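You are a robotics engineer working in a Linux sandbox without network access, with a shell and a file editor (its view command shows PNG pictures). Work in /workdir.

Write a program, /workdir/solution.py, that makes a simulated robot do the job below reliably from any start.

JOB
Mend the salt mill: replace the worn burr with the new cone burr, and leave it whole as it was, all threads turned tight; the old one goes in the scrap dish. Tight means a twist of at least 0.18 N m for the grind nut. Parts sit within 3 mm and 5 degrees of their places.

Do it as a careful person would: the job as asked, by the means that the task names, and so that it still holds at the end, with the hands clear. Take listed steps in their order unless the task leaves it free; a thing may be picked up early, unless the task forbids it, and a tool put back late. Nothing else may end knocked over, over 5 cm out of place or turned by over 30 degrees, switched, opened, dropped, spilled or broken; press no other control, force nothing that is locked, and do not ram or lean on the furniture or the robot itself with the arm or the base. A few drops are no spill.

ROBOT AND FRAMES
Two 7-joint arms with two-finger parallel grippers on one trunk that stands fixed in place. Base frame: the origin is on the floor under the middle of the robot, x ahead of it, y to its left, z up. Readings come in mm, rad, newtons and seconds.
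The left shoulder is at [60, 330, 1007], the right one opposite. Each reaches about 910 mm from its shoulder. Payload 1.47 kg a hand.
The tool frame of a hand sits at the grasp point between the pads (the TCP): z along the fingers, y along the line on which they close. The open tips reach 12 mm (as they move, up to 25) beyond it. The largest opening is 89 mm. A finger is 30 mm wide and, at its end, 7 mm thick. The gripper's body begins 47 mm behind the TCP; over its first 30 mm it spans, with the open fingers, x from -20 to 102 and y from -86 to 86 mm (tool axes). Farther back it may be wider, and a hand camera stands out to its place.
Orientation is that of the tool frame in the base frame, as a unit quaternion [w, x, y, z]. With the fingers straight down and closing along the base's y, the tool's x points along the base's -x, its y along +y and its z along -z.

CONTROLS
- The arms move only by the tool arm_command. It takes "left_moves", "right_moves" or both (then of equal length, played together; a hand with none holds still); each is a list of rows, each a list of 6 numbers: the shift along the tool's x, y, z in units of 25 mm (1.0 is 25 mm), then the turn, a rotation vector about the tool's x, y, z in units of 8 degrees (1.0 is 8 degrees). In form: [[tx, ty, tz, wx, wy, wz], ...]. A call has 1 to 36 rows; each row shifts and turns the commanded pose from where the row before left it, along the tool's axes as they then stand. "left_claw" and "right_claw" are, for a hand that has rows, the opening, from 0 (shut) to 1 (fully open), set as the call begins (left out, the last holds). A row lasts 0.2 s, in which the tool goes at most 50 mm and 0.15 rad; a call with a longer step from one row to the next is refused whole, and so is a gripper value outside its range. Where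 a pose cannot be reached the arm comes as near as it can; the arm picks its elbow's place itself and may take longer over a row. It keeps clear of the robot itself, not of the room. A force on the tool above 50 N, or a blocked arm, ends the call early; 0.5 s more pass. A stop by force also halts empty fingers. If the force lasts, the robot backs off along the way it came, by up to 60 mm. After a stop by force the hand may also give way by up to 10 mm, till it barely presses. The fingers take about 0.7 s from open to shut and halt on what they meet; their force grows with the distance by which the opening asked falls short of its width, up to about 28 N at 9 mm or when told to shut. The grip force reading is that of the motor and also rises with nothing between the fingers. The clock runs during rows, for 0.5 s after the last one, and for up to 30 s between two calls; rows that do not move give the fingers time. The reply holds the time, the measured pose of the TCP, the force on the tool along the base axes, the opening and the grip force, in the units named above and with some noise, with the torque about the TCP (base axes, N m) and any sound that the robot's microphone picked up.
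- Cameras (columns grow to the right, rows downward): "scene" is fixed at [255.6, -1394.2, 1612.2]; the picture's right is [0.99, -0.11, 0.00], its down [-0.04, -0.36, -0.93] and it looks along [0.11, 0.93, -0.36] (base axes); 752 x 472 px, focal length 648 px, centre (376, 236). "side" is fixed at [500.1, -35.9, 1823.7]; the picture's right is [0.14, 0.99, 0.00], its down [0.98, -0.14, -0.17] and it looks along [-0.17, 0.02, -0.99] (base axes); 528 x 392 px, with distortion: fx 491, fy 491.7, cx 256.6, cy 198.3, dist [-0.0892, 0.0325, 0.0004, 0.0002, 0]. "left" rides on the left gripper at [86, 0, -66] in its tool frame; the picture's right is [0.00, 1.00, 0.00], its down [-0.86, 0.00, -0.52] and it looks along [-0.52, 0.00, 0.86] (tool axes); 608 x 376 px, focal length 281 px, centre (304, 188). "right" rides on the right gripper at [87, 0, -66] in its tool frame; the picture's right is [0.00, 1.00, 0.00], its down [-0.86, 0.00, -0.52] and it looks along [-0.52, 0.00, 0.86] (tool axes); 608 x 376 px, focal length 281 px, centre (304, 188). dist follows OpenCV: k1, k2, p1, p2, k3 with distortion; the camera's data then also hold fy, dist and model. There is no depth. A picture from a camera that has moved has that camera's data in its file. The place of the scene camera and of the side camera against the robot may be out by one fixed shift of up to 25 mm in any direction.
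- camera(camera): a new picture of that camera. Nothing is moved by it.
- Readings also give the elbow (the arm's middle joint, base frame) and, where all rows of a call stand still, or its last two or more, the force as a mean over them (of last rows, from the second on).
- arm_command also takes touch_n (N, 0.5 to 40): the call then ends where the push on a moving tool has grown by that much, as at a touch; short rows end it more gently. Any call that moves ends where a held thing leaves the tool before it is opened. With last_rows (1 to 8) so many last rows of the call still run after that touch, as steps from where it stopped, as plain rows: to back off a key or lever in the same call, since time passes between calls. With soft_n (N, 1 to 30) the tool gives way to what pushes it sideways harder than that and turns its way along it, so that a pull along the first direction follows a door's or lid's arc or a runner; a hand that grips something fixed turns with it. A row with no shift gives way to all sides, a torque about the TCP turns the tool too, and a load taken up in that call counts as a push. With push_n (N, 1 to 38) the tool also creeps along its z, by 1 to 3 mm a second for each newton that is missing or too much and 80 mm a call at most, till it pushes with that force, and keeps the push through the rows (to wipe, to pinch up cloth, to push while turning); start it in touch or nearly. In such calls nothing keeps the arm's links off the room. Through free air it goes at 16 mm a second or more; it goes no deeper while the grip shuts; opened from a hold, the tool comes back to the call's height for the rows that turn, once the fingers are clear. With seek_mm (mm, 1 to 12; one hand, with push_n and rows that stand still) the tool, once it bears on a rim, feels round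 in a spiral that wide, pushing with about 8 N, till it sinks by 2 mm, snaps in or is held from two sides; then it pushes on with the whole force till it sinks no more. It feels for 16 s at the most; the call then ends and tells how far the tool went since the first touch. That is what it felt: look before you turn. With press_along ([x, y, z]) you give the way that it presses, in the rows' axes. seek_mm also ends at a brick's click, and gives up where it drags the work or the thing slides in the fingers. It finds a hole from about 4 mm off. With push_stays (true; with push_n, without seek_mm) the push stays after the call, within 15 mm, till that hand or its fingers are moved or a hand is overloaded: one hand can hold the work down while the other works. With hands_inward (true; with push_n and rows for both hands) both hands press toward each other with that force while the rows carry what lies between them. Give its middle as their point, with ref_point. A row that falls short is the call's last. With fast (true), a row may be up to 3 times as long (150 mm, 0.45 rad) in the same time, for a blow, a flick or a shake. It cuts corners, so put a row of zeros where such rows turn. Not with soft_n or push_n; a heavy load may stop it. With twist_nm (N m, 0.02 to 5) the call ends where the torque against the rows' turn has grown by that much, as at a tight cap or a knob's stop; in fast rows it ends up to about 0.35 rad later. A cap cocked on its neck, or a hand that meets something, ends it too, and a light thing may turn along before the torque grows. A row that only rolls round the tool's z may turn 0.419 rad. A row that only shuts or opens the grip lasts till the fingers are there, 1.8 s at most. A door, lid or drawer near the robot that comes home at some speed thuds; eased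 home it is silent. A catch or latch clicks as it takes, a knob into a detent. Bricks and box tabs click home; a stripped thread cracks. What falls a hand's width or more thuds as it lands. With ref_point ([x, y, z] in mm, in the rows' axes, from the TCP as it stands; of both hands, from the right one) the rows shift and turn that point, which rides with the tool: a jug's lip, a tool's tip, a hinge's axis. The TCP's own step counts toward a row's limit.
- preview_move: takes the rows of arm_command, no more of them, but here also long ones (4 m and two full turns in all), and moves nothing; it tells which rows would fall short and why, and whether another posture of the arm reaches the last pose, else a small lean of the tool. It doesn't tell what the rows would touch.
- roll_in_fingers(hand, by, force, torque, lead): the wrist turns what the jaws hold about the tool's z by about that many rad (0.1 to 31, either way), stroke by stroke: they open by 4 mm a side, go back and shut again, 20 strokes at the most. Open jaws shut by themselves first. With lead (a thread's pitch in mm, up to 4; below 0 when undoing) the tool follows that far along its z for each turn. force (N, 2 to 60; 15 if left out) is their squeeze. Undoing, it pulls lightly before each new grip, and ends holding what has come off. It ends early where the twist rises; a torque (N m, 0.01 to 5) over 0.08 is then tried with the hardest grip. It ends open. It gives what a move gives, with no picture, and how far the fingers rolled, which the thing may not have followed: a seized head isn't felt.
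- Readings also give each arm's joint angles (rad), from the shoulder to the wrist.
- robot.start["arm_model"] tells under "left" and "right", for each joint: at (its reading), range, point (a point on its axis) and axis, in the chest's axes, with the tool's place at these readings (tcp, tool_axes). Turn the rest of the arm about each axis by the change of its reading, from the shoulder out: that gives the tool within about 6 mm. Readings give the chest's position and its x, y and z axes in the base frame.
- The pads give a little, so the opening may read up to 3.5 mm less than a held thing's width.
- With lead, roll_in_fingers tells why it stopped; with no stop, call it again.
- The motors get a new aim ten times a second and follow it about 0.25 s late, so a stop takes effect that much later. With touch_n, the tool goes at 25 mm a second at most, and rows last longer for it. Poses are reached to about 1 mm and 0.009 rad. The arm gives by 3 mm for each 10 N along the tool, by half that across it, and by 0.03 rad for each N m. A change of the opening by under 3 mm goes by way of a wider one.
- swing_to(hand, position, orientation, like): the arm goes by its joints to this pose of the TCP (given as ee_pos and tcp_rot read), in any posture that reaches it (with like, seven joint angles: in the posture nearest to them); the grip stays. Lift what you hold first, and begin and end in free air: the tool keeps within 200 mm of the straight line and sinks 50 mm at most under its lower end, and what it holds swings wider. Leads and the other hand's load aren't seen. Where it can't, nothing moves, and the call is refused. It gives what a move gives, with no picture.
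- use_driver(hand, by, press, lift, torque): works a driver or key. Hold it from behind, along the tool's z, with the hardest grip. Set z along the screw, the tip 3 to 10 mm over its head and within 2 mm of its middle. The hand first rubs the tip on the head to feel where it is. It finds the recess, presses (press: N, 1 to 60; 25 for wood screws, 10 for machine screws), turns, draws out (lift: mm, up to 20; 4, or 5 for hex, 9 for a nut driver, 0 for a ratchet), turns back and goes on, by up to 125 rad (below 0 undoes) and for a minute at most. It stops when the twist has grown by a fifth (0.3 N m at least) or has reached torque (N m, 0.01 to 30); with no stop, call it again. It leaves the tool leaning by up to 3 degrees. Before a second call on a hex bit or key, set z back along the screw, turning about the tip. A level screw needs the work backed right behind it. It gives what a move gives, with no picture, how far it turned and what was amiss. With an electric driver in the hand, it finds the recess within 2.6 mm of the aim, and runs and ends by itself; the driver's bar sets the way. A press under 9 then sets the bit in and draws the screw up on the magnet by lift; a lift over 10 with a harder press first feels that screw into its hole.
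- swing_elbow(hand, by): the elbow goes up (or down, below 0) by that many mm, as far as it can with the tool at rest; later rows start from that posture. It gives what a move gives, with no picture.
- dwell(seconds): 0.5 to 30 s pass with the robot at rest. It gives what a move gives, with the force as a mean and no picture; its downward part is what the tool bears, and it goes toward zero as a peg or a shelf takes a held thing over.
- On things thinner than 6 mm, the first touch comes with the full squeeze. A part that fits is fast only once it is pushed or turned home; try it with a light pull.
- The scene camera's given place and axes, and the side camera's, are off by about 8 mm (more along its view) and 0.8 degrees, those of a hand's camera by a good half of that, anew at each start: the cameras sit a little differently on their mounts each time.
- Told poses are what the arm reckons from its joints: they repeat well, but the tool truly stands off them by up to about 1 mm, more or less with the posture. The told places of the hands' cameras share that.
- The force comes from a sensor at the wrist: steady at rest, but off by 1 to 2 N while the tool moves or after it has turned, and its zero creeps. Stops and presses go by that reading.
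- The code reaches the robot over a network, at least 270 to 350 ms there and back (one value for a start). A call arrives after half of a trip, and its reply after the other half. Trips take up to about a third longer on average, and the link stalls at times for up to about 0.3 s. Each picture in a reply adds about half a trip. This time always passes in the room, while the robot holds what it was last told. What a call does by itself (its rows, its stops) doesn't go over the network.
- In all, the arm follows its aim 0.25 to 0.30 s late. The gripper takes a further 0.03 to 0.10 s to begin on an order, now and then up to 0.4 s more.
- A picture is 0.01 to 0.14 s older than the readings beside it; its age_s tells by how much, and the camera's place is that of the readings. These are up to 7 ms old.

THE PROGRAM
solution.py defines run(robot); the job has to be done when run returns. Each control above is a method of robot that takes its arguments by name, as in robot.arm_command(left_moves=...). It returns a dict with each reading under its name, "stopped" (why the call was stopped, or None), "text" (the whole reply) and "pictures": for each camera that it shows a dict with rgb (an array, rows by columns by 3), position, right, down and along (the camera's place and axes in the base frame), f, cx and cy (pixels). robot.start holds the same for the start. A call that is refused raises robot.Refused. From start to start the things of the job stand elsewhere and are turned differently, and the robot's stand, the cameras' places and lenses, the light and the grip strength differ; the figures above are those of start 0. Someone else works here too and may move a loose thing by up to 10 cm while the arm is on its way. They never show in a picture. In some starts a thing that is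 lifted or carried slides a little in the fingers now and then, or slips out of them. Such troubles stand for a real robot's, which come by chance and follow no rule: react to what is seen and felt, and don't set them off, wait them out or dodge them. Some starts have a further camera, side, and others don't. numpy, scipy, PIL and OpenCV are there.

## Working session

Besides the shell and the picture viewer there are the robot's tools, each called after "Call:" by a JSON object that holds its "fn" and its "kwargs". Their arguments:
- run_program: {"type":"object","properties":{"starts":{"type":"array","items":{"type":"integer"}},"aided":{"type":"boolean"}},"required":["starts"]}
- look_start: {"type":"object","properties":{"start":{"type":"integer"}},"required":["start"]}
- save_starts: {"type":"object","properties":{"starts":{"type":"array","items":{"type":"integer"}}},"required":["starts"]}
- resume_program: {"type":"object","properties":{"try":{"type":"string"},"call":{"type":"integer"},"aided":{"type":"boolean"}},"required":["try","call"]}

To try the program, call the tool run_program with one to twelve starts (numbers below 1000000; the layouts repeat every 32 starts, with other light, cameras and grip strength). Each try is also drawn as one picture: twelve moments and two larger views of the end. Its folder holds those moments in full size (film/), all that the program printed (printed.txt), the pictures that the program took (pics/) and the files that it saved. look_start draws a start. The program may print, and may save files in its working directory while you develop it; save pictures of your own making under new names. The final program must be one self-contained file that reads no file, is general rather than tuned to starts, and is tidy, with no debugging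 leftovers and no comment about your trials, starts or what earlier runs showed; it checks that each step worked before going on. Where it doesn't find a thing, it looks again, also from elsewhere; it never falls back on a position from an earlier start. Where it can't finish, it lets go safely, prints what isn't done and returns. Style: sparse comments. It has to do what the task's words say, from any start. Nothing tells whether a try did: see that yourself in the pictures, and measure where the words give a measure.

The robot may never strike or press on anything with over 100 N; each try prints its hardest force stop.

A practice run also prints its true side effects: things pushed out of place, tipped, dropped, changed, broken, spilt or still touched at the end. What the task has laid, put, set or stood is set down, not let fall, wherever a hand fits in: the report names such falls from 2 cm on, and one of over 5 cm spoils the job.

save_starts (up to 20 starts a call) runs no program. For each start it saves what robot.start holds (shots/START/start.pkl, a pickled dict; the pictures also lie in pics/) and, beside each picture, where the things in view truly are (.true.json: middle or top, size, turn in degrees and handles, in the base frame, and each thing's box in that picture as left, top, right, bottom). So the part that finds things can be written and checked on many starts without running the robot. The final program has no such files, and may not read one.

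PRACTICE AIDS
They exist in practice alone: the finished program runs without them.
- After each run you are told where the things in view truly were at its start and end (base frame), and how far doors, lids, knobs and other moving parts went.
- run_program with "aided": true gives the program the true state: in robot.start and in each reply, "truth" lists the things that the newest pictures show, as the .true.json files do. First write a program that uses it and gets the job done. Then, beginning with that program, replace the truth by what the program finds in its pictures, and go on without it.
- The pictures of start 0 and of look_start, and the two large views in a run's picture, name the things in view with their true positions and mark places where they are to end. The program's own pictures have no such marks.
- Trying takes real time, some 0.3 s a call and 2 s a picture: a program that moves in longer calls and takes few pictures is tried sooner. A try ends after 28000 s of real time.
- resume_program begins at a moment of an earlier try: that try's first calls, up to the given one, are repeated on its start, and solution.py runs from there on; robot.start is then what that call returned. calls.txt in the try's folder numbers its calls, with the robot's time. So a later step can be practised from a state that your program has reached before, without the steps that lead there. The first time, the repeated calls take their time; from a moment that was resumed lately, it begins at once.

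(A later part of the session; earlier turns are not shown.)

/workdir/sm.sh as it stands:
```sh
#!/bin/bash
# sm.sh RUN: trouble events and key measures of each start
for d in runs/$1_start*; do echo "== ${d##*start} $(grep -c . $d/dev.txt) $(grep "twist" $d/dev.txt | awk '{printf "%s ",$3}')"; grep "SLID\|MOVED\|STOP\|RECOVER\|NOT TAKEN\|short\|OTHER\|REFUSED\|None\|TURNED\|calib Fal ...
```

Call:
{"fn": "run_program", "kwargs": {"starts": [36,38,39,40,41,42,43,44,45,46,47,48], "aided": true}}

```text
start 36: the program ran to its end; ended at 685 s after 347 calls; force stops 0; side effects: none; picture: runs/040_start36/film.png
truly, at the start (base frame, mm): salt mill middle [655.0, -146.0, 962.0], turned -60.0 degrees; cone burr middle [682.0, 64.0, 903.0], turned 164.0 degrees; mill cap middle [655.0, -146.0, 1020.0], turned -60.0 degrees; scrap top [597.0, 163.0, 894.0], turned -106.0 degrees
truly, at the end (base frame, mm): salt mill middle [655.0, -143.0, 962.0], turned -61.0 degrees; cone burr middle [655.0, -143.0, 1008.0], turned 162.0 degrees; mill cap middle [655.0, -143.0, 1020.0], turned -60.0 degrees; worn burr middle [600.0, 162.0, 907.0], turned -59.0 degrees; scrap top [597.0, 163.0, 894.0], turned -106.0 degrees; scrap dish middle [597.0, 163.0, 900.0], turned -106.0 degrees
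truly, parts that move: kitchen scale tare button slides from 0 (shut) to 2 (open) mm: -0 at the start, -0 to -0 on the way, -0 at the end; kettle switch turns from 0 (shut) to 14 (open) degrees: 0 at the start, 0 to 0 on the way, 0 at the end; kettle lid turns from 0 (shut) to 82 (open) degrees: -0 at the start, -0 to -0 on the way, -0 at the end; cutlery drawer slides from 0 (shut) to 420 (open) mm: 0 at the start, 0 to 0 on the way, 0 at the end; cloth drawer slides from 0 (shut) to 420 (open) mm: 0 at the start, 0 to 0 on the way, 0 at the end; store cupboard door turns from 0 (shut) to 100 (open) degrees: 0 at the start, 0 to 0 on the way, 0 at the end
The mill is mended.

start 38: the program ran to its end; ended at 621 s after 336 calls; force stops 0; side effects: none; picture: runs/040_start38/film.png
truly, at the start (base frame, mm): salt mill middle [491.0, -188.0, 962.0], turned -45.0 degrees; cone burr middle [499.0, 15.0, 903.0], turned 9.0 degrees; mill cap middle [491.0, -188.0, 1020.0], turned -45.0 degrees; scrap top [483.0, 121.0, 894.0], turned -102.0 degrees; scrap dish middle [483.0, 121.0, 900.0], turned -102.0 degrees; teaspoon middle [620.0, 50.0, 897.0], turned -90.0 degrees
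truly, at the end (base frame, mm): salt mill middle [491.0, -191.0, 962.0], turned -44.0 degrees; cone burr middle [491.0, -191.0, 1008.0], turned 64.0 degrees; mill cap middle [491.0, -191.0, 1020.0], turned -43.0 degrees; worn burr middle [484.0, 123.0, 907.0], turned -39.0 degrees; scrap top [483.0, 121.0, 894.0], turned -102.0 degrees; kitchen scale tare button middle [654.0, -245.0, 909.0], slid to -0.0 (shut 0.0, open 2.0); cereal bowl middle [690.0, -380.0, 921.0], turned -90.0 degrees; scrap dish middle [483.0, 121.0, 900.0], turned -102.0 degrees
truly, parts that move: kettle switch turns from 0 (shut) to 14 (open) degrees: 0 at the start, 0 to 0 on the way, 0 at the end; kettle lid turns from 0 (shut) to 82 (open) degrees: -0 at the start, -0 to -0 on the way, -0 at the end; kitchen scale tare button slides from 0 (shut) to 2 (open) mm: -0 at the start, -0 to -0 on the way, -0 at the end; cloth drawer slides from 0 (shut) to 420 (open) mm: 0 at the start, 0 to 0 on the way, 0 at the end; store cupboard door turns from 0 (shut) to 100 (open) degrees: 0 at the start, 0 to 0 on the way, 0 at the end
The mill is mended.

start 39: the program ran to its end; ended at 620 s after 337 calls; force stops 0; side effects: none; picture: runs/040_start39/film.png
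truly, at the start (base frame, mm): salt mill middle [583.0, -148.0, 962.0], turned -131.0 degrees; cone burr middle [590.0, -53.0, 903.0], turned 34.0 degrees; mill cap middle [583.0, -148.0, 1020.0], turned -131.0 degrees; scrap top [596.0, 119.0, 894.0], turned -123.0 degrees
truly, at the end (base frame, mm): salt mill middle [583.0, -149.0, 962.0], turned -132.0 degrees; cone burr middle [583.0, -149.0, 1008.0], turned -52.0 degrees; mill cap middle [583.0, -149.0, 1020.0], turned -132.0 degrees; worn burr middle [595.0, 121.0, 907.0], turned -134.0 degrees; scrap top [596.0, 119.0, 894.0], turned -123.0 degrees
truly, parts that move: kettle switch turns from 0 (shut) to 14 (open) degrees: 0 at the start, 0 to 0 on the way, 0 at the end; kitchen scale tare button slides from 0 (shut) to 2 (open) mm: -0 at the start, -0 to -0 on the way, -0 at the end; kettle lid turns from 0 (shut) to 82 (open) degrees: -0 at the start, -0 to -0 on the way, -0 at the end; cutlery drawer slides from 0 (shut) to 420 (open) mm: 0 at the start, 0 to 0 on the way, 0 at the end; cloth drawer slides from 0 (shut) to 420 (open) mm: 0 at the start, 0 to 0 on the way, 0 at the end; store cupboard door turns from 0 (shut) to 100 (open) degrees: 0 at the start, 0 to 0 on the way, 0 at the end
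The mill is mended.

start 40: the program ran to its end; ended at 632 s after 344 calls; force stops 0; side effects: none; picture: runs/040_start40/film.png
truly, at the start (base frame, mm): salt mill middle [555.0, -135.0, 962.0], turned -43.0 degrees; cone burr middle [639.0, -191.0, 903.0], turned 140.0 degrees; mill cap middle [555.0, -135.0, 1020.0], turned -43.0 degrees; scrap top [591.0, 42.0, 894.0], turned 110.0 degrees; scrap dish middle [591.0, 42.0, 900.0], turned 110.0 degrees
truly, at the end (base frame, mm): salt mill middle [555.0, -137.0, 962.0], turned -42.0 degrees; cone burr middle [554.0, -137.0, 1008.0], turned -162.0 degrees; mill cap middle [555.0, -137.0, 1020.0], turned -42.0 degrees; worn burr middle [589.0, 42.0, 907.0], turned -40.0 degrees; scrap top [591.0, 42.0, 894.0], turned 110.0 degrees; kitchen scale tare button middle [754.0, -295.0, 909.0], slid to -0.0 (shut 0.0, open 2.0)
truly, parts that move: kettle switch turns from 0 (shut) to 14 (open) degrees: 0 at the start, 0 to 0 on the way, 0 at the end; kitchen scale tare button slides from 0 (shut) to 2 (open) mm: -0 at the start, -0 to -0 on the way, -0 at the end; kettle lid turns from 0 (shut) to 82 (open) degrees: -0 at the start, -0 to -0 on the way, -0 at the end; cutlery drawer slides from 0 (shut) to 420 (open) mm: 0 at the start, 0 to 0 on the way, 0 at the end; cloth drawer slides from 0 (shut) to 420 (open) mm: 0 at the start, 0 to 0 on the way, 0 at the end; store cupboard door turns from 0 (shut) to 100 (open) degrees: 0 at the start, 0 to 0 on the way, 0 at the end
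The mill is mended.

start 41: the program ran to its end; ended at 643 s after 336 calls; force stops 0; side effects: none; picture: runs/040_start41/film.png
truly, at the start (base frame, mm): salt mill middle [472.0, -67.0, 962.0], turned -108.0 degrees; cone burr middle [552.0, -99.0, 903.0], turned -114.0 degrees; mill cap middle [472.0, -67.0, 1020.0], turned -108.0 degrees; scrap top [475.0, 100.0, 894.0], turned -95.0 degrees; scrap dish middle [475.0, 100.0, 900.0], turned -95.0 degrees
truly, at the end (base frame, mm): salt mill middle [471.0, -68.0, 962.0], turned -109.0 degrees; cone burr middle [471.0, -68.0, 1008.0], turned -98.0 degrees; mill cap middle [471.0, -68.0, 1020.0], turned -108.0 degrees; worn burr middle [475.0, 100.0, 907.0], turned -106.0 degrees; scrap top [475.0, 100.0, 894.0], turned -95.0 degrees; scrap dish middle [475.0, 100.0, 900.0], turned -95.0 degrees; kitchen scale tare button middle [704.0, -245.0, 909.0], slid to -0.0 (shut 0.0, open 2.0); cereal bowl middle [740.0, -380.0, 921.0], turned -90.0 degrees
truly, parts that move: kettle switch turns from 0 (shut) to 14 (open) degrees: 0 at the start, 0 to 0 on the way, 0 at the end; kettle lid turns from 0 (shut) to 82 (open) degrees: -0 at the start, -0 to -0 on the way, -0 at the end; kitchen scale tare button slides from 0 (shut) to 2 (open) mm: -0 at the start, -0 to -0 on the way, -0 at the end; cutlery drawer slides from 0 (shut) to 420 (open) mm: 0 at the start, 0 to 0 on the way, 0 at the end; cloth drawer slides from 0 (shut) to 420 (open) mm: 0 at the start, 0 to 0 on the way, 0 at the end; store cupboard door turns from 0 (shut) to 100 (open) degrees: 0 at the start, 0 to 0 on the way, 0 at the end
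The mill is mended.

start 42: the program ran to its end; ended at 618 s after 330 calls; force stops 0; side effects: none; picture: runs/040_start42/film.png
truly, at the start (base frame, mm): salt mill middle [567.0, -67.0, 962.0], turned -86.0 degrees; cone burr middle [448.0, 44.0, 903.0], turned 112.0 degrees; mill cap middle [567.0, -67.0, 1020.0], turned -86.0 degrees; scrap top [553.0, 110.0, 894.0], turned -126.0 degrees; scrap dish middle [553.0, 110.0, 900.0], turned -126.0 degrees
truly, at the end (base frame, mm): salt mill middle [568.0, -67.0, 962.0], turned -87.0 degrees; cone burr middle [567.0, -67.0, 1008.0], turned 100.0 degrees; mill cap middle [568.0, -67.0, 1020.0], turned -86.0 degrees; worn burr middle [552.0, 110.0, 907.0], turned -87.0 degrees; scrap top [553.0, 110.0, 894.0], turned -126.0 degrees; kitchen scale tare button middle [704.0, -245.0, 909.0], slid to -0.0 (shut 0.0, open 2.0); cereal bowl middle [740.0, -380.0, 921.0], turned -90.0 degrees; scrap dish middle [553.0, 110.0, 900.0], turned -126.0 degrees
truly, parts that move: kettle switch turns from 0 (shut) to 14 (open) degrees: 0 at the start, 0 to 0 on the way, 0 at the end; kettle lid turns from 0 (shut) to 82 (open) degrees: -0 at the start, -0 to -0 on the way, -0 at the end; kitchen scale tare button slides from 0 (shut) to 2 (open) mm: -0 at the start, -0 to -0 on the way, -0 at the end; cutlery drawer slides from 0 (shut) to 420 (open) mm: 0 at the start, 0 to 0 on the way, 0 at the end; store cupboard door turns from 0 (shut) to 100 (open) degrees: 0 at the start, 0 to 0 on the way, 0 at the end; cloth drawer slides from 0 (shut) to 420 (open) mm: 0 at the start, 0 to 0 on the way, 0 at the end
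The mill is mended.

start 43: the program ran to its end; ended at 637 s after 333 calls; force stops 0; side effects: none; picture: runs/040_start43/film.png
truly, at the start (base frame, mm): salt mill middle [582.0, -149.0, 962.0], turned -70.0 degrees; cone burr middle [692.0, -158.0, 903.0], turned -179.0 degrees; mill cap middle [582.0, -149.0, 1020.0], turned -70.0 degrees; scrap top [608.0, -30.0, 894.0], turned -65.0 degrees; scrap dish middle [608.0, -30.0, 900.0], turned -65.0 degrees
truly, at the end (base frame, mm): salt mill middle [582.0, -149.0, 962.0], turned -70.0 degrees; cone burr middle [582.0, -149.0, 1008.0], turned 37.0 degrees; mill cap middle [582.0, -149.0, 1020.0], turned -71.0 degrees; worn burr middle [608.0, -29.0, 907.0], turned -73.0 degrees; scrap top [608.0, -30.0, 894.0], turned -65.0 degrees
truly, parts that move: kitchen scale tare button slides from 0 (shut) to 2 (open) mm: -0 at the start, -0 to -0 on the way, -0 at the end; kettle switch turns from 0 (shut) to 14 (open) degrees: 0 at the start, 0 to 0 on the way, 0 at the end; kettle lid turns from 0 (shut) to 82 (open) degrees: -0 at the start, -0 to -0 on the way, -0 at the end; cutlery drawer slides from 0 (shut) to 420 (open) mm: 0 at the start, 0 to 0 on the way, 0 at the end; cloth drawer slides from 0 (shut) to 420 (open) mm: 0 at the start, 0 to 0 on the way, 0 at the end; store cupboard door turns from 0 (shut) to 100 (open) degrees: 0 at the start, 0 to 0 on the way, 0 at the end
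The mill is mended.

start 44: the program ran to its end; ended at 650 s after 341 calls; force stops 0; side effects: none; picture: runs/040_start44/film.png
truly, at the start (base frame, mm): salt mill middle [542.0, -132.0, 962.0], turned -28.0 degrees; cone burr middle [536.0, -210.0, 903.0], turned 27.0 degrees; mill cap middle [542.0, -132.0, 1020.0], turned -28.0 degrees; scrap top [594.0, -7.0, 894.0], turned -119.0 degrees; scrap dish middle [594.0, -7.0, 900.0], turned -119.0 degrees
truly, at the end (base frame, mm): salt mill middle [541.0, -133.0, 962.0], turned -28.0 degrees; cone burr middle [541.0, -133.0, 1008.0], turned 114.0 degrees; mill cap middle [541.0, -133.0, 1020.0], turned -30.0 degrees; worn burr middle [593.0, -8.0, 907.0], turned -28.0 degrees; scrap top [594.0, -7.0, 894.0], turned -119.0 degrees; kitchen scale tare button middle [754.0, -345.0, 909.0], slid to -0.0 (shut 0.0, open 2.0)
truly, parts that move: kettle switch turns from 0 (shut) to 14 (open) degrees: 0 at the start, 0 to 0 on the way, 0 at the end; kitchen scale tare button slides from 0 (shut) to 2 (open) mm: -0 at the start, -0 to -0 on the way, -0 at the end; kettle lid turns from 0 (shut) to 82 (open) degrees: -0 at the start, -0 to -0 on the way, -0 at the end; store cupboard door turns from 0 (shut) to 100 (open) degrees: 0 at the start, 0 to 0 on the way, 0 at the end; cutlery drawer slides from 0 (shut) to 420 (open) mm: 0 at the start, 0 to 0 on the way, 0 at the end; cloth drawer slides from 0 (shut) to 420 (open) mm: 0 at the start, 0 to 0 on the way, 0 at the end
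The mill is mended.

start 45: the program ran to its end; ended at 640 s after 331 calls; force stops 0; side effects: none; picture: runs/040_start45/film.png
truly, at the start (base frame, mm): salt mill middle [599.0, -155.0, 962.0], turned -107.0 degrees; cone burr middle [564.0, -52.0, 903.0], turned 138.0 degrees; mill cap middle [599.0, -155.0, 1020.0], turned -107.0 degrees; scrap top [631.0, 46.0, 894.0], turned -82.0 degrees
truly, at the end (base frame, mm): salt mill middle [599.0, -155.0, 962.0], turned -109.0 degrees; cone burr middle [599.0, -155.0, 1008.0], turned 49.0 degrees; mill cap middle [599.0, -155.0, 1020.0], turned -108.0 degrees; worn burr middle [631.0, 47.0, 907.0], turned -109.0 degrees; scrap top [631.0, 46.0, 894.0], turned -82.0 degrees
truly, parts that move: kettle switch turns from 0 (shut) to 14 (open) degrees: 0 at the start, 0 to 0 on the way, 0 at the end; kitchen scale tare button slides from 0 (shut) to 2 (open) mm: -0 at the start, -0 to -0 on the way, -0 at the end; kettle lid turns from 0 (shut) to 82 (open) degrees: -0 at the start, -0 to -0 on the way, -0 at the end; cutlery drawer slides from 0 (shut) to 420 (open) mm: 0 at the start, 0 to 0 on the way, 0 at the end; cloth drawer slides from 0 (shut) to 420 (open) mm: 0 at the start, 0 to 0 on the way, 0 at the end; store cupboard door turns from 0 (shut) to 100 (open) degrees: 0 at the start, 0 to 0 on the way, 0 at the end
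The mill is mended.

start 46: the program ran to its end; ended at 703 s after 355 calls; force stops 0; side effects: none; picture: runs/040_start46/film.png
truly, at the start (base frame, mm): salt mill middle [607.0, -246.0, 962.0], turned -121.0 degrees; cone burr middle [720.0, -55.0, 903.0], turned -43.0 degrees; mill cap middle [607.0, -246.0, 1020.0], turned -121.0 degrees; scrap top [608.0, -33.0, 894.0], turned 24.0 degrees; scrap dish middle [608.0, -33.0, 900.0], turned 24.0 degrees
truly, at the end (base frame, mm): salt mill middle [607.0, -243.0, 962.0], turned -121.0 degrees; cone burr middle [607.0, -244.0, 1008.0], turned 165.0 degrees; mill cap middle [607.0, -243.0, 1020.0], turned -121.0 degrees; worn burr middle [607.0, -31.0, 907.0], turned -119.0 degrees; scrap top [608.0, -33.0, 894.0], turned 24.0 degrees
truly, parts that move: kitchen scale tare button slides from 0 (shut) to 2 (open) mm: -0 at the start, -0 to -0 on the way, -0 at the end; kettle switch turns from 0 (shut) to 14 (open) degrees: 0 at the start, 0 to 0 on the way, 0 at the end; cutlery drawer slides from 0 (shut) to 420 (open) mm: 0 at the start, 0 to 0 on the way, 0 at the end; cloth drawer slides from 0 (shut) to 420 (open) mm: 0 at the start, 0 to 0 on the way, 0 at the end; store cupboard door turns from 0 (shut) to 100 (open) degrees: 0 at the start, 0 to 0 on the way, 0 at the end
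The mill is mended.

start 47: the program ran to its end; ended at 647 s after 331 calls; force stops 0; side effects: none; picture: runs/040_start47/film.png
truly, at the start (base frame, mm): salt mill middle [517.0, -112.0, 962.0], turned -58.0 degrees; cone burr middle [571.0, -31.0, 903.0], turned -68.0 degrees; mill cap middle [517.0, -112.0, 1020.0], turned -58.0 degrees; scrap top [512.0, 167.0, 894.0], turned -65.0 degrees; scrap dish middle [512.0, 167.0, 900.0], turned -65.0 degrees
truly, at the end (base frame, mm): salt mill middle [514.0, -114.0, 962.0], turned -60.0 degrees; cone burr middle [514.0, -114.0, 1008.0], turned -108.0 degrees; mill cap middle [514.0, -114.0, 1020.0], turned -60.0 degrees; worn burr middle [509.0, 169.0, 907.0], turned -58.0 degrees; scrap top [512.0, 167.0, 894.0], turned -65.0 degrees; scrap dish middle [512.0, 167.0, 900.0], turned -65.0 degrees; cereal bowl middle [740.0, -330.0, 921.0], turned -90.0 degrees; kitchen scale tare button middle [704.0, -195.0, 909.0], slid to -0.0 (shut 0.0, open 2.0)
truly, parts that move: kettle switch turns from 0 (shut) to 14 (open) degrees: 0 at the start, 0 to 0 on the way, 0 at the end; kettle lid turns from 0 (shut) to 82 (open) degrees: -0 at the start, -0 to -0 on the way, -0 at the end; kitchen scale tare button slides from 0 (shut) to 2 (open) mm: -0 at the start, -0 to -0 on the way, -0 at the end; cutlery drawer slides from 0 (shut) to 420 (open) mm: 0 at the start, 0 to 0 on the way, 0 at the end; cloth drawer slides from 0 (shut) to 420 (open) mm: 0 at the start, 0 to 0 on the way, 0 at the end; store cupboard door turns from 0 (shut) to 100 (open) degrees: 0 at the start, 0 to 0 on the way, 0 at the end
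The mill is mended.

start 48: the program ran to its end; ended at 624 s after 339 calls; force stops 0; side effects: none; picture: runs/040_start48/film.png
truly, at the start (base frame, mm): salt mill middle [631.0, -219.0, 962.0], turned -160.0 degrees; cone burr middle [556.0, -161.0, 903.0], turned 66.0 degrees; mill cap middle [631.0, -219.0, 1020.0], turned -160.0 degrees; scrap top [600.0, 11.0, 894.0], turned -109.0 degrees; scrap dish middle [600.0, 11.0, 900.0], turned -109.0 degrees
truly, at the end (base frame, mm): salt mill middle [632.0, -220.0, 962.0], turned -159.0 degrees; cone burr middle [632.0, -219.0, 1008.0], turned -81.0 degrees; mill cap middle [632.0, -220.0, 1020.0], turned -159.0 degrees; worn burr middle [600.0, 11.0, 907.0], turned -160.0 degrees; scrap top [600.0, 11.0, 894.0], turned -109.0 degrees; kitchen scale tare button middle [754.0, -345.0, 909.0], slid to -0.0 (shut 0.0, open 2.0)
truly, parts that move: kettle switch turns from 0 (shut) to 14 (open) degrees: 0 at the start, 0 to 0 on the way, 0 at the end; kitchen scale tare button slides from 0 (shut) to 2 (open) mm: -0 at the start, -0 to -0 on the way, -0 at the end; kettle lid turns from 0 (shut) to 82 (open) degrees: -0 at the start, -0 to -0 on the way, -0 at the end; cutlery drawer slides from 0 (shut) to 420 (open) mm: 0 at the start, 0 to 0 on the way, 0 at the end; cloth drawer slides from 0 (shut) to 420 (open) mm: 0 at the start, 0 to 0 on the way, 0 at the end; store cupboard door turns from 0 (shut) to 100 (open) degrees: 0 at the start, 0 to 0 on the way, 0 at the end
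The mill is mended.
```

```bash
cd /workdir && ./sm.sh 039
```

```text
== *  grep: runs/039_start*/dev.txt: No such file or directory
grep: runs/039_start*/dev.txt: No such file or directory
grep: runs/039_start*/dev.txt: No such file or directory
```

```bash
cd /workdir && ./sm.sh 040 2>&1 | head -80; wc -l main.py solution.py; ls
```

```text
== 36 69 0.42 
[300] MOVED worn burr [595, 162, 909] [600, 162, 907] tilt 0
== 38 64 0.37 
== 39 62 0.43 
== 40 63 0.35 
== 41 62 0.38 
== 42 63 0.38 
[243] SLID nut [ 0.5 0.4 20.6] [ 0.8 0.5 22.8] tilt 0 tcp [550.6, -320.2, 919.8]
== 43 62 0.4 
== 44 66 0.41 
[390] SLID nut [-0.2 0.1 20.9] [ 0.5 0. 23.8] tilt 0 tcp [541.5, -131.8, 1094.8]
== 45 62 0.38 
== 46 67 0.4 
== 47 63 0.41 
[285] SLID worn burr [-0.6 -0.8 26.5] [-1.6 0.1 29. ] tilt 10 tcp [511.1, 166.9, 1094.7]
== 48 62 0.39 
  1301 main.py
  1411 solution.py
  2712 total
aided1.py
aided2.py
b1.py
b2.py
data.py
dev.py
e1.py
e10.py
e11.py
e2.py
e3.py
e4.py
e5.py
e6.py
e7.py
e8.py
e9.py
ed.py
kin.py
lib0.py
main.py
main_v1.py
main_v2.py
main_v3.py
mk.py
montage.py
mounts.pkl
pics
pose.py
runs
shots
sm.sh
solution.py
start0
t1.py
t10.py
t11.py
t12.py
t13.py
t14.py
t15.py
t16.py
t17.py
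t18.py
t19.py
t2.py
t20.py
t21.py
t22.py
t23.py
t24.py
t25.py
t26.py
t27.py
t28.py
t3.py
t4.py
t5.py
t6.py
t7.py
t8.py
t9.py
tl.py
truth.py
v
vis0.py
vis1.py
vis2.py
```

```bash
cd /workdir && sed -n 1,450p main.py
```

```text
"""Replaces the worn burr of a salt mill.

The left hand steadies the mill. The right hand does the work and finds everything with its own camera.
Lengths are in mm, heights count from the counter, and a hand's yaw and pitch are in degrees.
"""
from collections import namedtuple
from itertools import chain, islice

import cv2
import numpy as np
from scipy import ndimage
from scipy.optimize import least_squares
from scipy.spatial.transform import Rotation

# profile: (level over the middle, radius) from the underside up; bore: the level it reaches and its radius;
# band: the level of the widest stretch; sink: the TCP over the top when gripped upright;
# rim and rest: heights of the underside where the part meets the mill and where it comes to lie.
Part = namedtuple('Part', 'name radius height profile bore band sink rim rest')
CAP = Part('cap', 28, 50, ((-25, 27.6), (23.5, 27.9), (25, 26.4)), (23, 25.4), 0, -12, 115, 105)
NUT = Part('grind nut', 14, 14, ((-7, 8), (-3, 8), (-3, 13.6), (7, 13.1)), (7, 3.2), 2, 14, 144, 137)
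NEW = Part('new burr', 14.5, 26, ((-13, 10.7), (1, 14.3), (13, 13.6)), (13, 3.1), 7, 13.5, 144, 105)
WORN = NEW._replace(name='worn burr', profile=((-13, 10.7), (1, 14.3), (13, 14)))

# axis points from a part's underside to its top.
Pose = namedtuple('Pose', 'middle axis')

COUNTER = 890.0
MILL_RADIUS, RING_TOP, SHAFT_TOP = 29.0, 115.0, 144.0
RING_EDGES = ((16.5, 115.0), (25.25, 114.0), (25.25, 103.75), (28.5, 104.5))
NUT_HOME, THREAD_PITCH, THREAD_TURNS = 145.0, 1.0, 6.0
DISH_RADIUS, DISH_HEIGHT, DISH_FLOOR = 64.0, 20.0, 4.0
DISH_EDGES = ((50.5, 18.0), (48.0, 21.0))

CRUISE = 196.0
WORK_YAW, STROKE = -188.0, 160.0
HOLD_YAW, HOLD_PITCH, HOLD_HEIGHT = -8.0, 55.0, 76.0
OPEN, FINGERTIP = 89.0, 25.3
LEANS, TURNS = (0, 8, -8, 16, -16, 24, -24, 32, -32), ((-60, 90), (30, -90))
SURE, LIKELY, FAINT, TRACE = 1.0, 0.7, 0.62, 0.38

UP = np.array([0.0, 0.0, 1.0])
STILL = [0.0] * 6


class Stuck(Exception):
    """The job cannot go on."""


class Dropped(Exception):
    """The carried part has left the fingers."""


def at(xy, height=0.0):
    return np.array([xy[0], xy[1], COUNTER + height])


def apart(a, b):
    return np.linalg.norm(np.asarray(a)[..., :2] - np.asarray(b)[..., :2], axis=-1)


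def heading(degrees):
    return np.array([np.cos(np.radians(degrees)), np.sin(np.radians(degrees)), 0.0])


def angle_of(direction):
    return np.degrees(np.arctan2(direction[1], direction[0]))


def tool_axes(yaw, pitch=0.0):
    """Fingers down, tipped by pitch toward the heading yaw; the camera is on the side facing away from it."""
    return Rotation.from_euler('ZY', [yaw, -pitch], degrees=True).as_matrix() @ np.diag([-1.0, 1.0, -1.0])


def grid(centre, half, step):
    x, y = np.meshgrid(*[np.arange(-h, h + step / 2, step) for h in np.broadcast_to(half, 2)], indexing='ij')
    return np.stack([x, y, 0 * x], -1) + centre


def arc(radius, height=0.0, middle=0.0, half=np.pi, count=40):
    """Points on a level circle, each with its tangent."""
    angle = middle + half * (2 * np.arange(count) + 1 - count) / count
    c, s = np.cos(angle), np.sin(angle)
    return np.column_stack([radius * c, radius * s, np.full(count, height), -s, c, 0 * c])


def square(half, height, yaw):
    """Points on the straight sides of a level square, each with its tangent."""
    sides = [(heading(yaw + turn), heading(yaw + turn + 90)) for turn in range(0, 360, 90)]
    return np.array([[*half * (out + offset * along) + height * UP, *along]
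                     for out, along in sides for offset in np.linspace(-0.68, 0.68, 8)])


def rings(radii, heights=(0.0,), count=12):
    return np.vstack([arc(r, h, count=count)[:, :3] for r in radii for h in heights])


def face(part):
    """The edges on a part's top, round its middle."""
    (level, radius), (end, hole) = part.profile[-1], part.bore
    return np.vstack([arc(radius, level, count=48), arc(hole, level, count=32)][:1 + (end == level)])


def outline(part, axis, eye):
    """All the edges of a part that show from the place eye, both taken from the part's middle."""
    (levels, radii), (end, bore) = np.transpose(part.profile), part.bore
    front = eye - (eye @ axis) * axis
    away = np.linalg.norm(front)
    frame = np.array([front / away, np.cross(axis, front) / away, axis])
    circles = [*part.profile, (levels[0], bore), (end, bore)]
    edges = [arc(radius, level, count=int(16 + 2 * radius)) for level, radius in circles]
    for level in np.arange(levels[0] + 1, levels[-1], 1.8 * np.linalg.norm(eye) / away):
        radius = np.interp(level, levels, radii)
        angle = np.arccos(min(radius / away, 1))
        edges += [[radius * np.cos(angle), side * radius * np.sin(angle), level, 0, 0, 1] for side in (1, -1)]
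    edges = np.vstack(edges)
    sight = frame @ eye - edges[:, None, :3]
    rays = edges[:, None, :3] + np.arange(1, 75, 0.5)[:, None] * sight / np.linalg.norm(sight, axis=2, keepdims=True)
    radius, level = apart(rays, (0, 0)), rays[..., 2]
    solid = (radius < np.interp(level, levels, radii, 0, 0) - 0.15) & ((radius > bore + 0.15) | (level > end))
    return (edges[~solid.any(1)].reshape(-1, 3) @ frame).reshape(-1, 6)


def depth(part, axis):
    """How far a part reaches below its middle."""
    return max(radius * np.hypot(*axis[:2]) - level * axis[2] for level, radius in part.profile)


def on_counter(part, xy, axis=UP):
    return Pose(at(xy, depth(part, axis)), axis)


def upright(pose):
    return pose.axis[2] > 0.9


def on_its_side(pose):
    return abs(pose.axis[2]) < 0.5


def grasp(part, pose, yaw, pitch, turn=0):
    """The TCP that has the part deepest between the pads, with the tips off the counter before and after a turn."""
    if upright(pose) and not pitch:
        return pose.middle + (part.height / 2 + part.sink) * UP
    axes = tool_axes(yaw, pitch)
    axis = axes.T @ pose.axis
    x, inset = np.reshape(np.meshgrid(np.arange(-14, 14.1, 0.5), np.arange(-8, 16, 0.5)), (2, -1))
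    middles = np.column_stack([x, 0 * x, FINGERTIP - inset]) - part.band * axis
    before, after = (depth(part, frame @ axis) + (FINGERTIP * UP - middles) @ frame[2] - 15 * abs(frame[2, 0])
                     for frame in (axes, tool_axes(yaw, pitch + turn)))
    hold = np.minimum(inset, 15 - np.abs(x)) + 0.05 * (inset - np.abs(x))
    return pose.middle - axes @ middles[np.argmax(hold - 100 * ((before < 2) | (after < -4)))]


def lean_cost(pitch):
    return 8 + 0.5 * abs(pitch) if pitch else 0


def finger_boxes(width):
    tip, half = 26.5 - 14.5 * (width / OPEN) ** 2.4, width / 2
    boxes = [((-15, 15), (half, half + 7), (-25, tip)), ((-15, 15), (half + 6, half + 14), (-40, tip - 14)),
             ((-19, 19), (half + 4, half + 34), (-58, tip - 48))]
    return [(x, (side * y[0], side * y[1]), z) for x, y, z in boxes for side in (1, -1)]


def hand_points(width):
    body = [((-18, 18), (-width / 2 - 42, width / 2 + 42), (-100, -40)), ((-38, 38), (-56, 56), (-200, -65)),
            ((-60, -38), (-20, 20), (-135, -95)), ((40, 110), (-20, 20), (-120, -55)),
            ((-53, 53), (-53, 53), (-300, -210))]
    lattices = [np.meshgrid(*[np.linspace(a, b, int(abs(b - a) / 18) + 2) for a, b in box])
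                for box in finger_boxes(width) + body]
    return np.vstack([np.stack(lattice, -1).reshape(-1, 3) for lattice in lattices])


def clearance(points, obstacles):
    """The least gap between points and upright cylinders (x, y, radius, height)."""
    beside = apart(points[:, None], obstacles) - obstacles[:, 2]
    return np.maximum(beside, points[:, None, 2] - COUNTER - obstacles[:, 3]).min()


class View:
    """A picture of the working hand's camera, whose mounting error is a shift and a turn."""

    def __init__(self, picture, tcp, axes, width, mount):
        self.mount = mount
        self.origin = np.array(picture['position'], float)
        self.frame = np.array([picture['right'], picture['down'], picture['along']], float).T
        self.focal, self.centre = picture['f'], np.array([picture['cx'], picture['cy']]) - 0.5
        rgb = cv2.GaussianBlur(np.asarray(picture['rgb'], np.float32), (0, 0), 0.8) + 1
        self.seen = np.ones(rgb.shape[:2], np.float32)
        for box in finger_boxes(width):
            self.hide(np.stack(np.meshgrid(*box), -1).reshape(-1, 3) @ axes.T + tcp)
        margin = 5 if mount.any() else 35
        self.seen = cv2.erode(self.seen, np.ones((margin, margin), np.uint8))

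        # Colours are taken against the counter, which is the commonest light one.
        grey = rgb.mean(2)
        low, high = np.percentile(grey[self.seen > 0], [72, 90])
        tone = rgb / np.median(rgb[(grey >= low) & (grey <= high)], axis=0)
        self.light = tone.mean(2)
        self.warmth = np.log((tone[..., 0] + 0.03) / (tone[..., 2] + 0.03))

        tone = np.log(tone + 0.15)
        gx, gy = cv2.Sobel(tone, -1, 1, 0, scale=0.125), cv2.Sobel(tone, -1, 0, 1, scale=0.125)
        xx, yy, xy = (gx * gx).mean(2), (gy * gy).mean(2), (gx * gy).mean(2)
        energy = cv2.GaussianBlur(xx + yy, (0, 0), 1.8) + 3 * np.percentile(xx + yy, 30) + 0.012 ** 2
        self.edges = np.dstack([(xx - yy) / energy * self.seen, 2 * xy / energy * self.seen, self.seen])

    @property
    def eye(self):
        return self.origin + self.frame @ self.mount[:3]

    def project(self, points, mount=None):
        mount = self.mount if mount is None else mount
        frame = self.frame @ Rotation.from_rotvec(mount[3:]).as_matrix()
        p = (points - self.origin - self.frame @ mount[:3]) @ frame
        return self.focal * p[..., :2] / np.maximum(p[..., 2:], 1) + self.centre

    def hide(self, points):
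        cv2.fillConvexPoly(self.seen, cv2.convexHull(self.project(points).astype(np.int32)), 0)

    def hide_things(self, things):
        for x, y, radius, height in things:
            self.hide(at((x, y)) + rings([radius + 8], (0, height)))

    def sample(self, image, points):
        pixels = self.project(points).astype(np.float32)
        flat, image = pixels.reshape(-1, pixels.shape[-2], 2), np.asarray(image, np.float32)
        values = [cv2.remap(image, flat[i:i + 30000], None, cv2.INTER_LINEAR) for i in range(0, len(flat), 30000)]
        return np.concatenate(values).reshape(pixels.shape[:-1] + image.shape[2:])

    def match(self, outline, spots):
        """How well the picture's edges run along an outline put at each of the spots."""
        if len(spots) > 2000:
            return np.concatenate([self.match(outline, some) for some in np.array_split(spots, len(spots) // 1000)])
        points = spots[:, None] + outline[:, :3]
        u, v = np.moveaxis(self.project(points + outline[:, 3:]) - self.project(points), -1, 0)
        c, s, seen = np.moveaxis(self.sample(self.edges, points), -1, 0)
        along = (c * (v * v - u * u) - 2 * s * u * v) / (u * u + v * v + 1e-9)
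        return along.sum(-1) / np.maximum(seen.sum(-1), 0.7 * len(outline))

    def fit(self, outline, guess, half):
        """The best place for an outline on the level of a guess, and its score."""
        step = np.linalg.norm(guess + outline[0, :3] - self.eye) / self.focal * 1.4
        spots = grid(guess, half, step).reshape(-1, 3)
        for _ in range(3):
            scores = self.match(outline, spots)
            best = spots[scores.argmax()]
            spots, step = grid(best, step, step / 4).reshape(-1, 3), step / 4
        return best, scores.max()

    def fit_in_depth(self, outline, guess, half, rises):
        """As fit, but also on other levels along the line of sight."""
        ray = guess - self.eye
        return max((self.fit(outline, guess + rise * ray / ray[2], half) for rise in rises), key=lambda found: found[1])

    def lettering(self, middle):
        """The dark marks on the cap's top, by radius and degree."""
        marks = self.sample(self.light, middle + rings(np.arange(5, 23), [CAP.height / 2], 360).reshape(-1, 360, 3))
        marks = np.minimum(marks / (cv2.GaussianBlur(marks, (0, 0), 12) + 0.02) - 1, 0)
        marks -= marks.mean(1, keepdims=True)
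        return marks / (np.linalg.norm(marks) + 1e-9)


def likeness(marks, others):
    """How alike two letterings are, for each degree of turn between them."""
    return np.fft.irfft((np.fft.rfft(marks) * np.fft.rfft(others).conj()).sum(0))


def share(views, test, points):
    """The share of the points (last axis) that pass a test in the views which show them."""
    passed = sum(v.sample(np.dstack([test(v) * v.seen, v.seen]), points).sum(-2) for v in views)
    return passed[..., 0] / np.maximum(passed[..., 1], 0.6 * points.shape[-2])


def brown(view):
    return (view.warmth > 0.18) & (view.light < 0.42)


def steely(view):
    return (view.warmth < 0.15) & (view.light > 0.3)


def rusty(view):
    return view.warmth > 0.25


def black(view):
    return np.clip((0.72 - view.light) / 0.2, 0, 1) * (view.warmth < 0.12)


def plain(view):
    light = cv2.GaussianBlur(np.minimum(view.light, 0.97), (0, 0), 1.0)
    return (light > 0.62) & (np.hypot(*np.gradient(light)) < 0.016)


def find_mill(views, centre, half, misses=()):
    """The mill by its wooden body, with steel above it and light counter round it; earlier misses count less."""
    spots = grid(at(centre), half, 5.0)
    signs = ((1.0, brown, rings([18], (3, 15, 30, 42), 6)), (0.5, steely, rings([18], (70, 100, 130), 6)),
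             (0.5, lambda view: view.light > 0.6, rings([48])))
    scores = sum(weight * share(views, test, spots[..., None, :] + points) for weight, test, points in signs)
    if scores.max() < 1.2:
        return None
    scores -= 0.4 * sum(apart(spots, miss) < 50 for miss in misses)
    best = spots.reshape(-1, 3)[scores.argmax()]
    return spots[(scores > scores.max() - 0.03) & (apart(spots, best) < 30)].mean(0)[:2]


def find_dish(views, centre, half):
    """The dish: a dark patch with light counter round it and a square rim."""
    spots = grid(at(centre, DISH_HEIGHT / 2), half, 4.0)
    reach = np.linalg.norm(grid(0, 92, 4.0), axis=-1)
    inside, border = reach < 48, (reach > 72) & (reach < 90)
    dark = share(views, black, spots[..., None, :]).astype(np.float32)
    scores = cv2.filter2D(dark, -1, inside / inside.sum() - border / border.sum())
    peaks = (scores == ndimage.maximum_filter(scores, 21)) & (scores > 0.3)
    rims = [np.vstack([square(*edge, yaw) for edge in DISH_EDGES]) for yaw in range(0, 90, 3)]
    for patch in spots[peaks][np.argsort(-scores[peaks])[:6]]:
        near = grid(at(patch), 12, 1.5).reshape(-1, 3)
        matches = [view.match(rim, near) for view in views for rim in rims]
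        if np.max(matches) > 0.92:
            return near[np.max(matches, 0).argmax(), :2]
    return None


def map_counter(views, centre, things):
    """Spots on the counter, the free room round each, and the clutter behind them; known things are left out."""
    spots = grid(at(centre), (350, 480), 5.0)
    for view in views:
        view.hide_things(things)
    free = share(views, plain, spots[..., None, :] + rings([2], count=4)) > 0.7
    for x, y, radius, height in things:
        free |= apart(spots, (x, y)) < radius + 0.3 * height + 18
    labels, _ = ndimage.label(ndimage.binary_opening(free, iterations=2))
    free = labels == np.bincount(labels[labels > 0]).argmax()
    bulky = ndimage.binary_opening(np.maximum.accumulate(free) & ~free, np.ones((13, 13)))
    depth = 5 * ndimage.distance_transform_edt(bulky)[::4, ::4]
    cells = (depth > 0) & (depth < 70)
    clutter = np.column_stack([spots[::4, ::4][cells][:, :2], np.full(cells.sum(), 14), 60 + 3.5 * depth[cells]])
    return spots, 5 * ndimage.distance_transform_edt(np.pad(free, 1))[1:-1, 1:-1], clutter


def find_strays(views, spots, room, things, part):
    """Places on the free counter where something of a part's size shows that is not a known thing; best first."""
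    for view in views:
        view.hide_things(things)
    odd = share(views, lambda view: ~plain(view), spots[..., None, :] + rings([2], [5], 4)).astype(np.float32)
    reach = np.linalg.norm(grid(0, 60, 5.0), axis=-1) - part.radius
    inside, border = reach < 3, (reach > 16) & (reach < 30)
    scores = cv2.filter2D(odd, -1, inside / inside.sum() - border / border.sum()) + 1e-6 * room
    peaks = (scores == ndimage.maximum_filter(scores, 11)) & (scores > 0.12) & (room > 5)
    return spots[peaks][np.argsort(-scores[peaks])]


def resting_axes(part):
    """The ways in which a part can lie; a burr also rests on its cone."""
    slopes = np.radians([0, 16] if part in (NEW, WORN) else [0])
    return [UP, -UP] + [np.cos(slope) * heading(yaw) + np.sin(slope) * UP
                        for slope in slopes for yaw in np.arange(0, 360, 140 / part.radius)]


def recognise(views, part, xy, half, axes):
    """The pose of a part on the counter, with one of the axes, that fits the pictures best; and its score.

    The pictures may disagree about its place by a little.
    """
    fits = []
    for axis in axes:
        middle = on_counter(part, xy, axis).middle
        outlines, spots = [outline(part, axis, view.eye - middle) for view in views], grid(middle, half, 1.5)
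        scores = sum(ndimage.maximum_filter(view.match(edges, spots.reshape(-1, 3)).reshape(spots.shape[:2]), 2)
                     for view, edges in zip(views, outlines))
        fits.append((scores.max(), spots.reshape(-1, 3)[scores.argmax()], axis, outlines))
    poses = []
    for _, spot, axis, outlines in sorted(fits, key=lambda fit: -fit[0])[:8]:
        middles, scores = zip(*[view.fit(edges, spot, 2) for view, edges in zip(views, outlines)])
        weight = np.dot([len(edges) for edges in outlines], np.subtract(scores, 0.4))
        poses.append((weight, Pose(np.mean(middles, 0), axis), np.mean(scores)))
    return max(poses, key=lambda pose: pose[0])[1:]


def closed_end_first(views, pose):
    """The pose of the cap on its side, with the axis put right: the open end is the dark one."""
    disc, evidence = rings([12, 17, 21]) @ np.array([np.cross(pose.axis, UP), UP, pose.axis]), 0
    for view in views:
        facing = (view.eye - pose.middle) @ pose.axis
        if abs(facing) > 0.8 * CAP.height:
            end = view.sample(view.light, pose.middle + np.sign(facing) * CAP.height / 2 * pose.axis + disc)
            evidence += np.sign(facing) * (np.percentile(end, 30) - 0.44)
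    return Pose(pose.middle, -pose.axis) if evidence < 0 else pose


def calibrate(views, pixels, guess):
    """The camera's mounting error, the place of a point that all views show, and the misfit in pixels."""
    def misfit(x):
        errors = [view.project(guess + [x[6], x[7], 0], x[:6]) - pixel for view, pixel in zip(views, pixels)]
        return np.r_[np.ravel(errors), x[:3] / 15, x[3:6] / 0.025]
    result = least_squares(misfit, np.zeros(8), x_scale=[1, 1, 1, 0.005, 0.005, 0.005, 1, 1], loss='soft_l1')
    return result.x[:6], guess + [*result.x[6:], 0], np.abs(result.fun[:-6]).max()


class Arm:
    """One arm, moved by the place, yaw and pitch of its tool."""

    def __init__(self, robot, side, readings):
        self.robot, self.side, self.readings = robot, side, readings
        joints = np.array(robot.start['arm_model'][side]['point']) + robot.start['chest position']
        self.shoulder = joints[0]
        self.span = np.linalg.norm(joints[3] - joints[1]) + np.linalg.norm(joints[5] - joints[3])
        # The last joint tells which way round the wrist is wound, and so which multiple of 360 belongs to the yaw.
        wound = np.degrees(self.read('joint angles')[6]) + 180
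        self.yaw = self.bearing(self.pos) + (wound if side == 'left' else -wound)
        self.pitch, self.load = 0.0, None
        self.sync()

    def read(self, name):
        return self.readings[f'{self.side}_{name}']

    @property
    def pos(self):
        return np.array(self.read('ee_pos'), float)

    @property
    def axes(self):
        return Rotation.from_quat(np.roll(self.read('tcp_rot'), -1)).as_matrix()

    @property
    def arrived(self):
        return np.linalg.norm(self.pos - self.goal) < 10

    def sync(self):
        self.aim, self.goal, self.aim_axes = self.pos, self.pos, self.axes
        yaw = np.degrees(np.arctan2(-self.axes[0, 1], self.axes[1, 1]))
        self.yaw = yaw + 360 * round((self.yaw - yaw) / 360)

    def bearing(self, pos):
        return angle_of(pos[:2] - self.shoulder[:2])

    def slack(self, pos, axes):
        """How much farther the arm could stretch at this pose."""
        wrist = pos - 247 * axes[:, 2] - self.shoulder
        along = wrist @ axes[:, 2]
        return self.span - 12 - np.hypot(np.linalg.norm(wrist - along * axes[:, 2]) - 76, along)

    def leaned(self, pos, axes):
        """The axes, tipped outward just enough to bring the place within reach."""
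        about = heading(self.bearing(pos) - 90)
        for lean in np.radians(np.arange(0, 50, 0.5)):
            tipped = Rotation.from_rotvec(about * lean).as_matrix() @ axes
            if self.slack(pos, tipped) >= 0:
```

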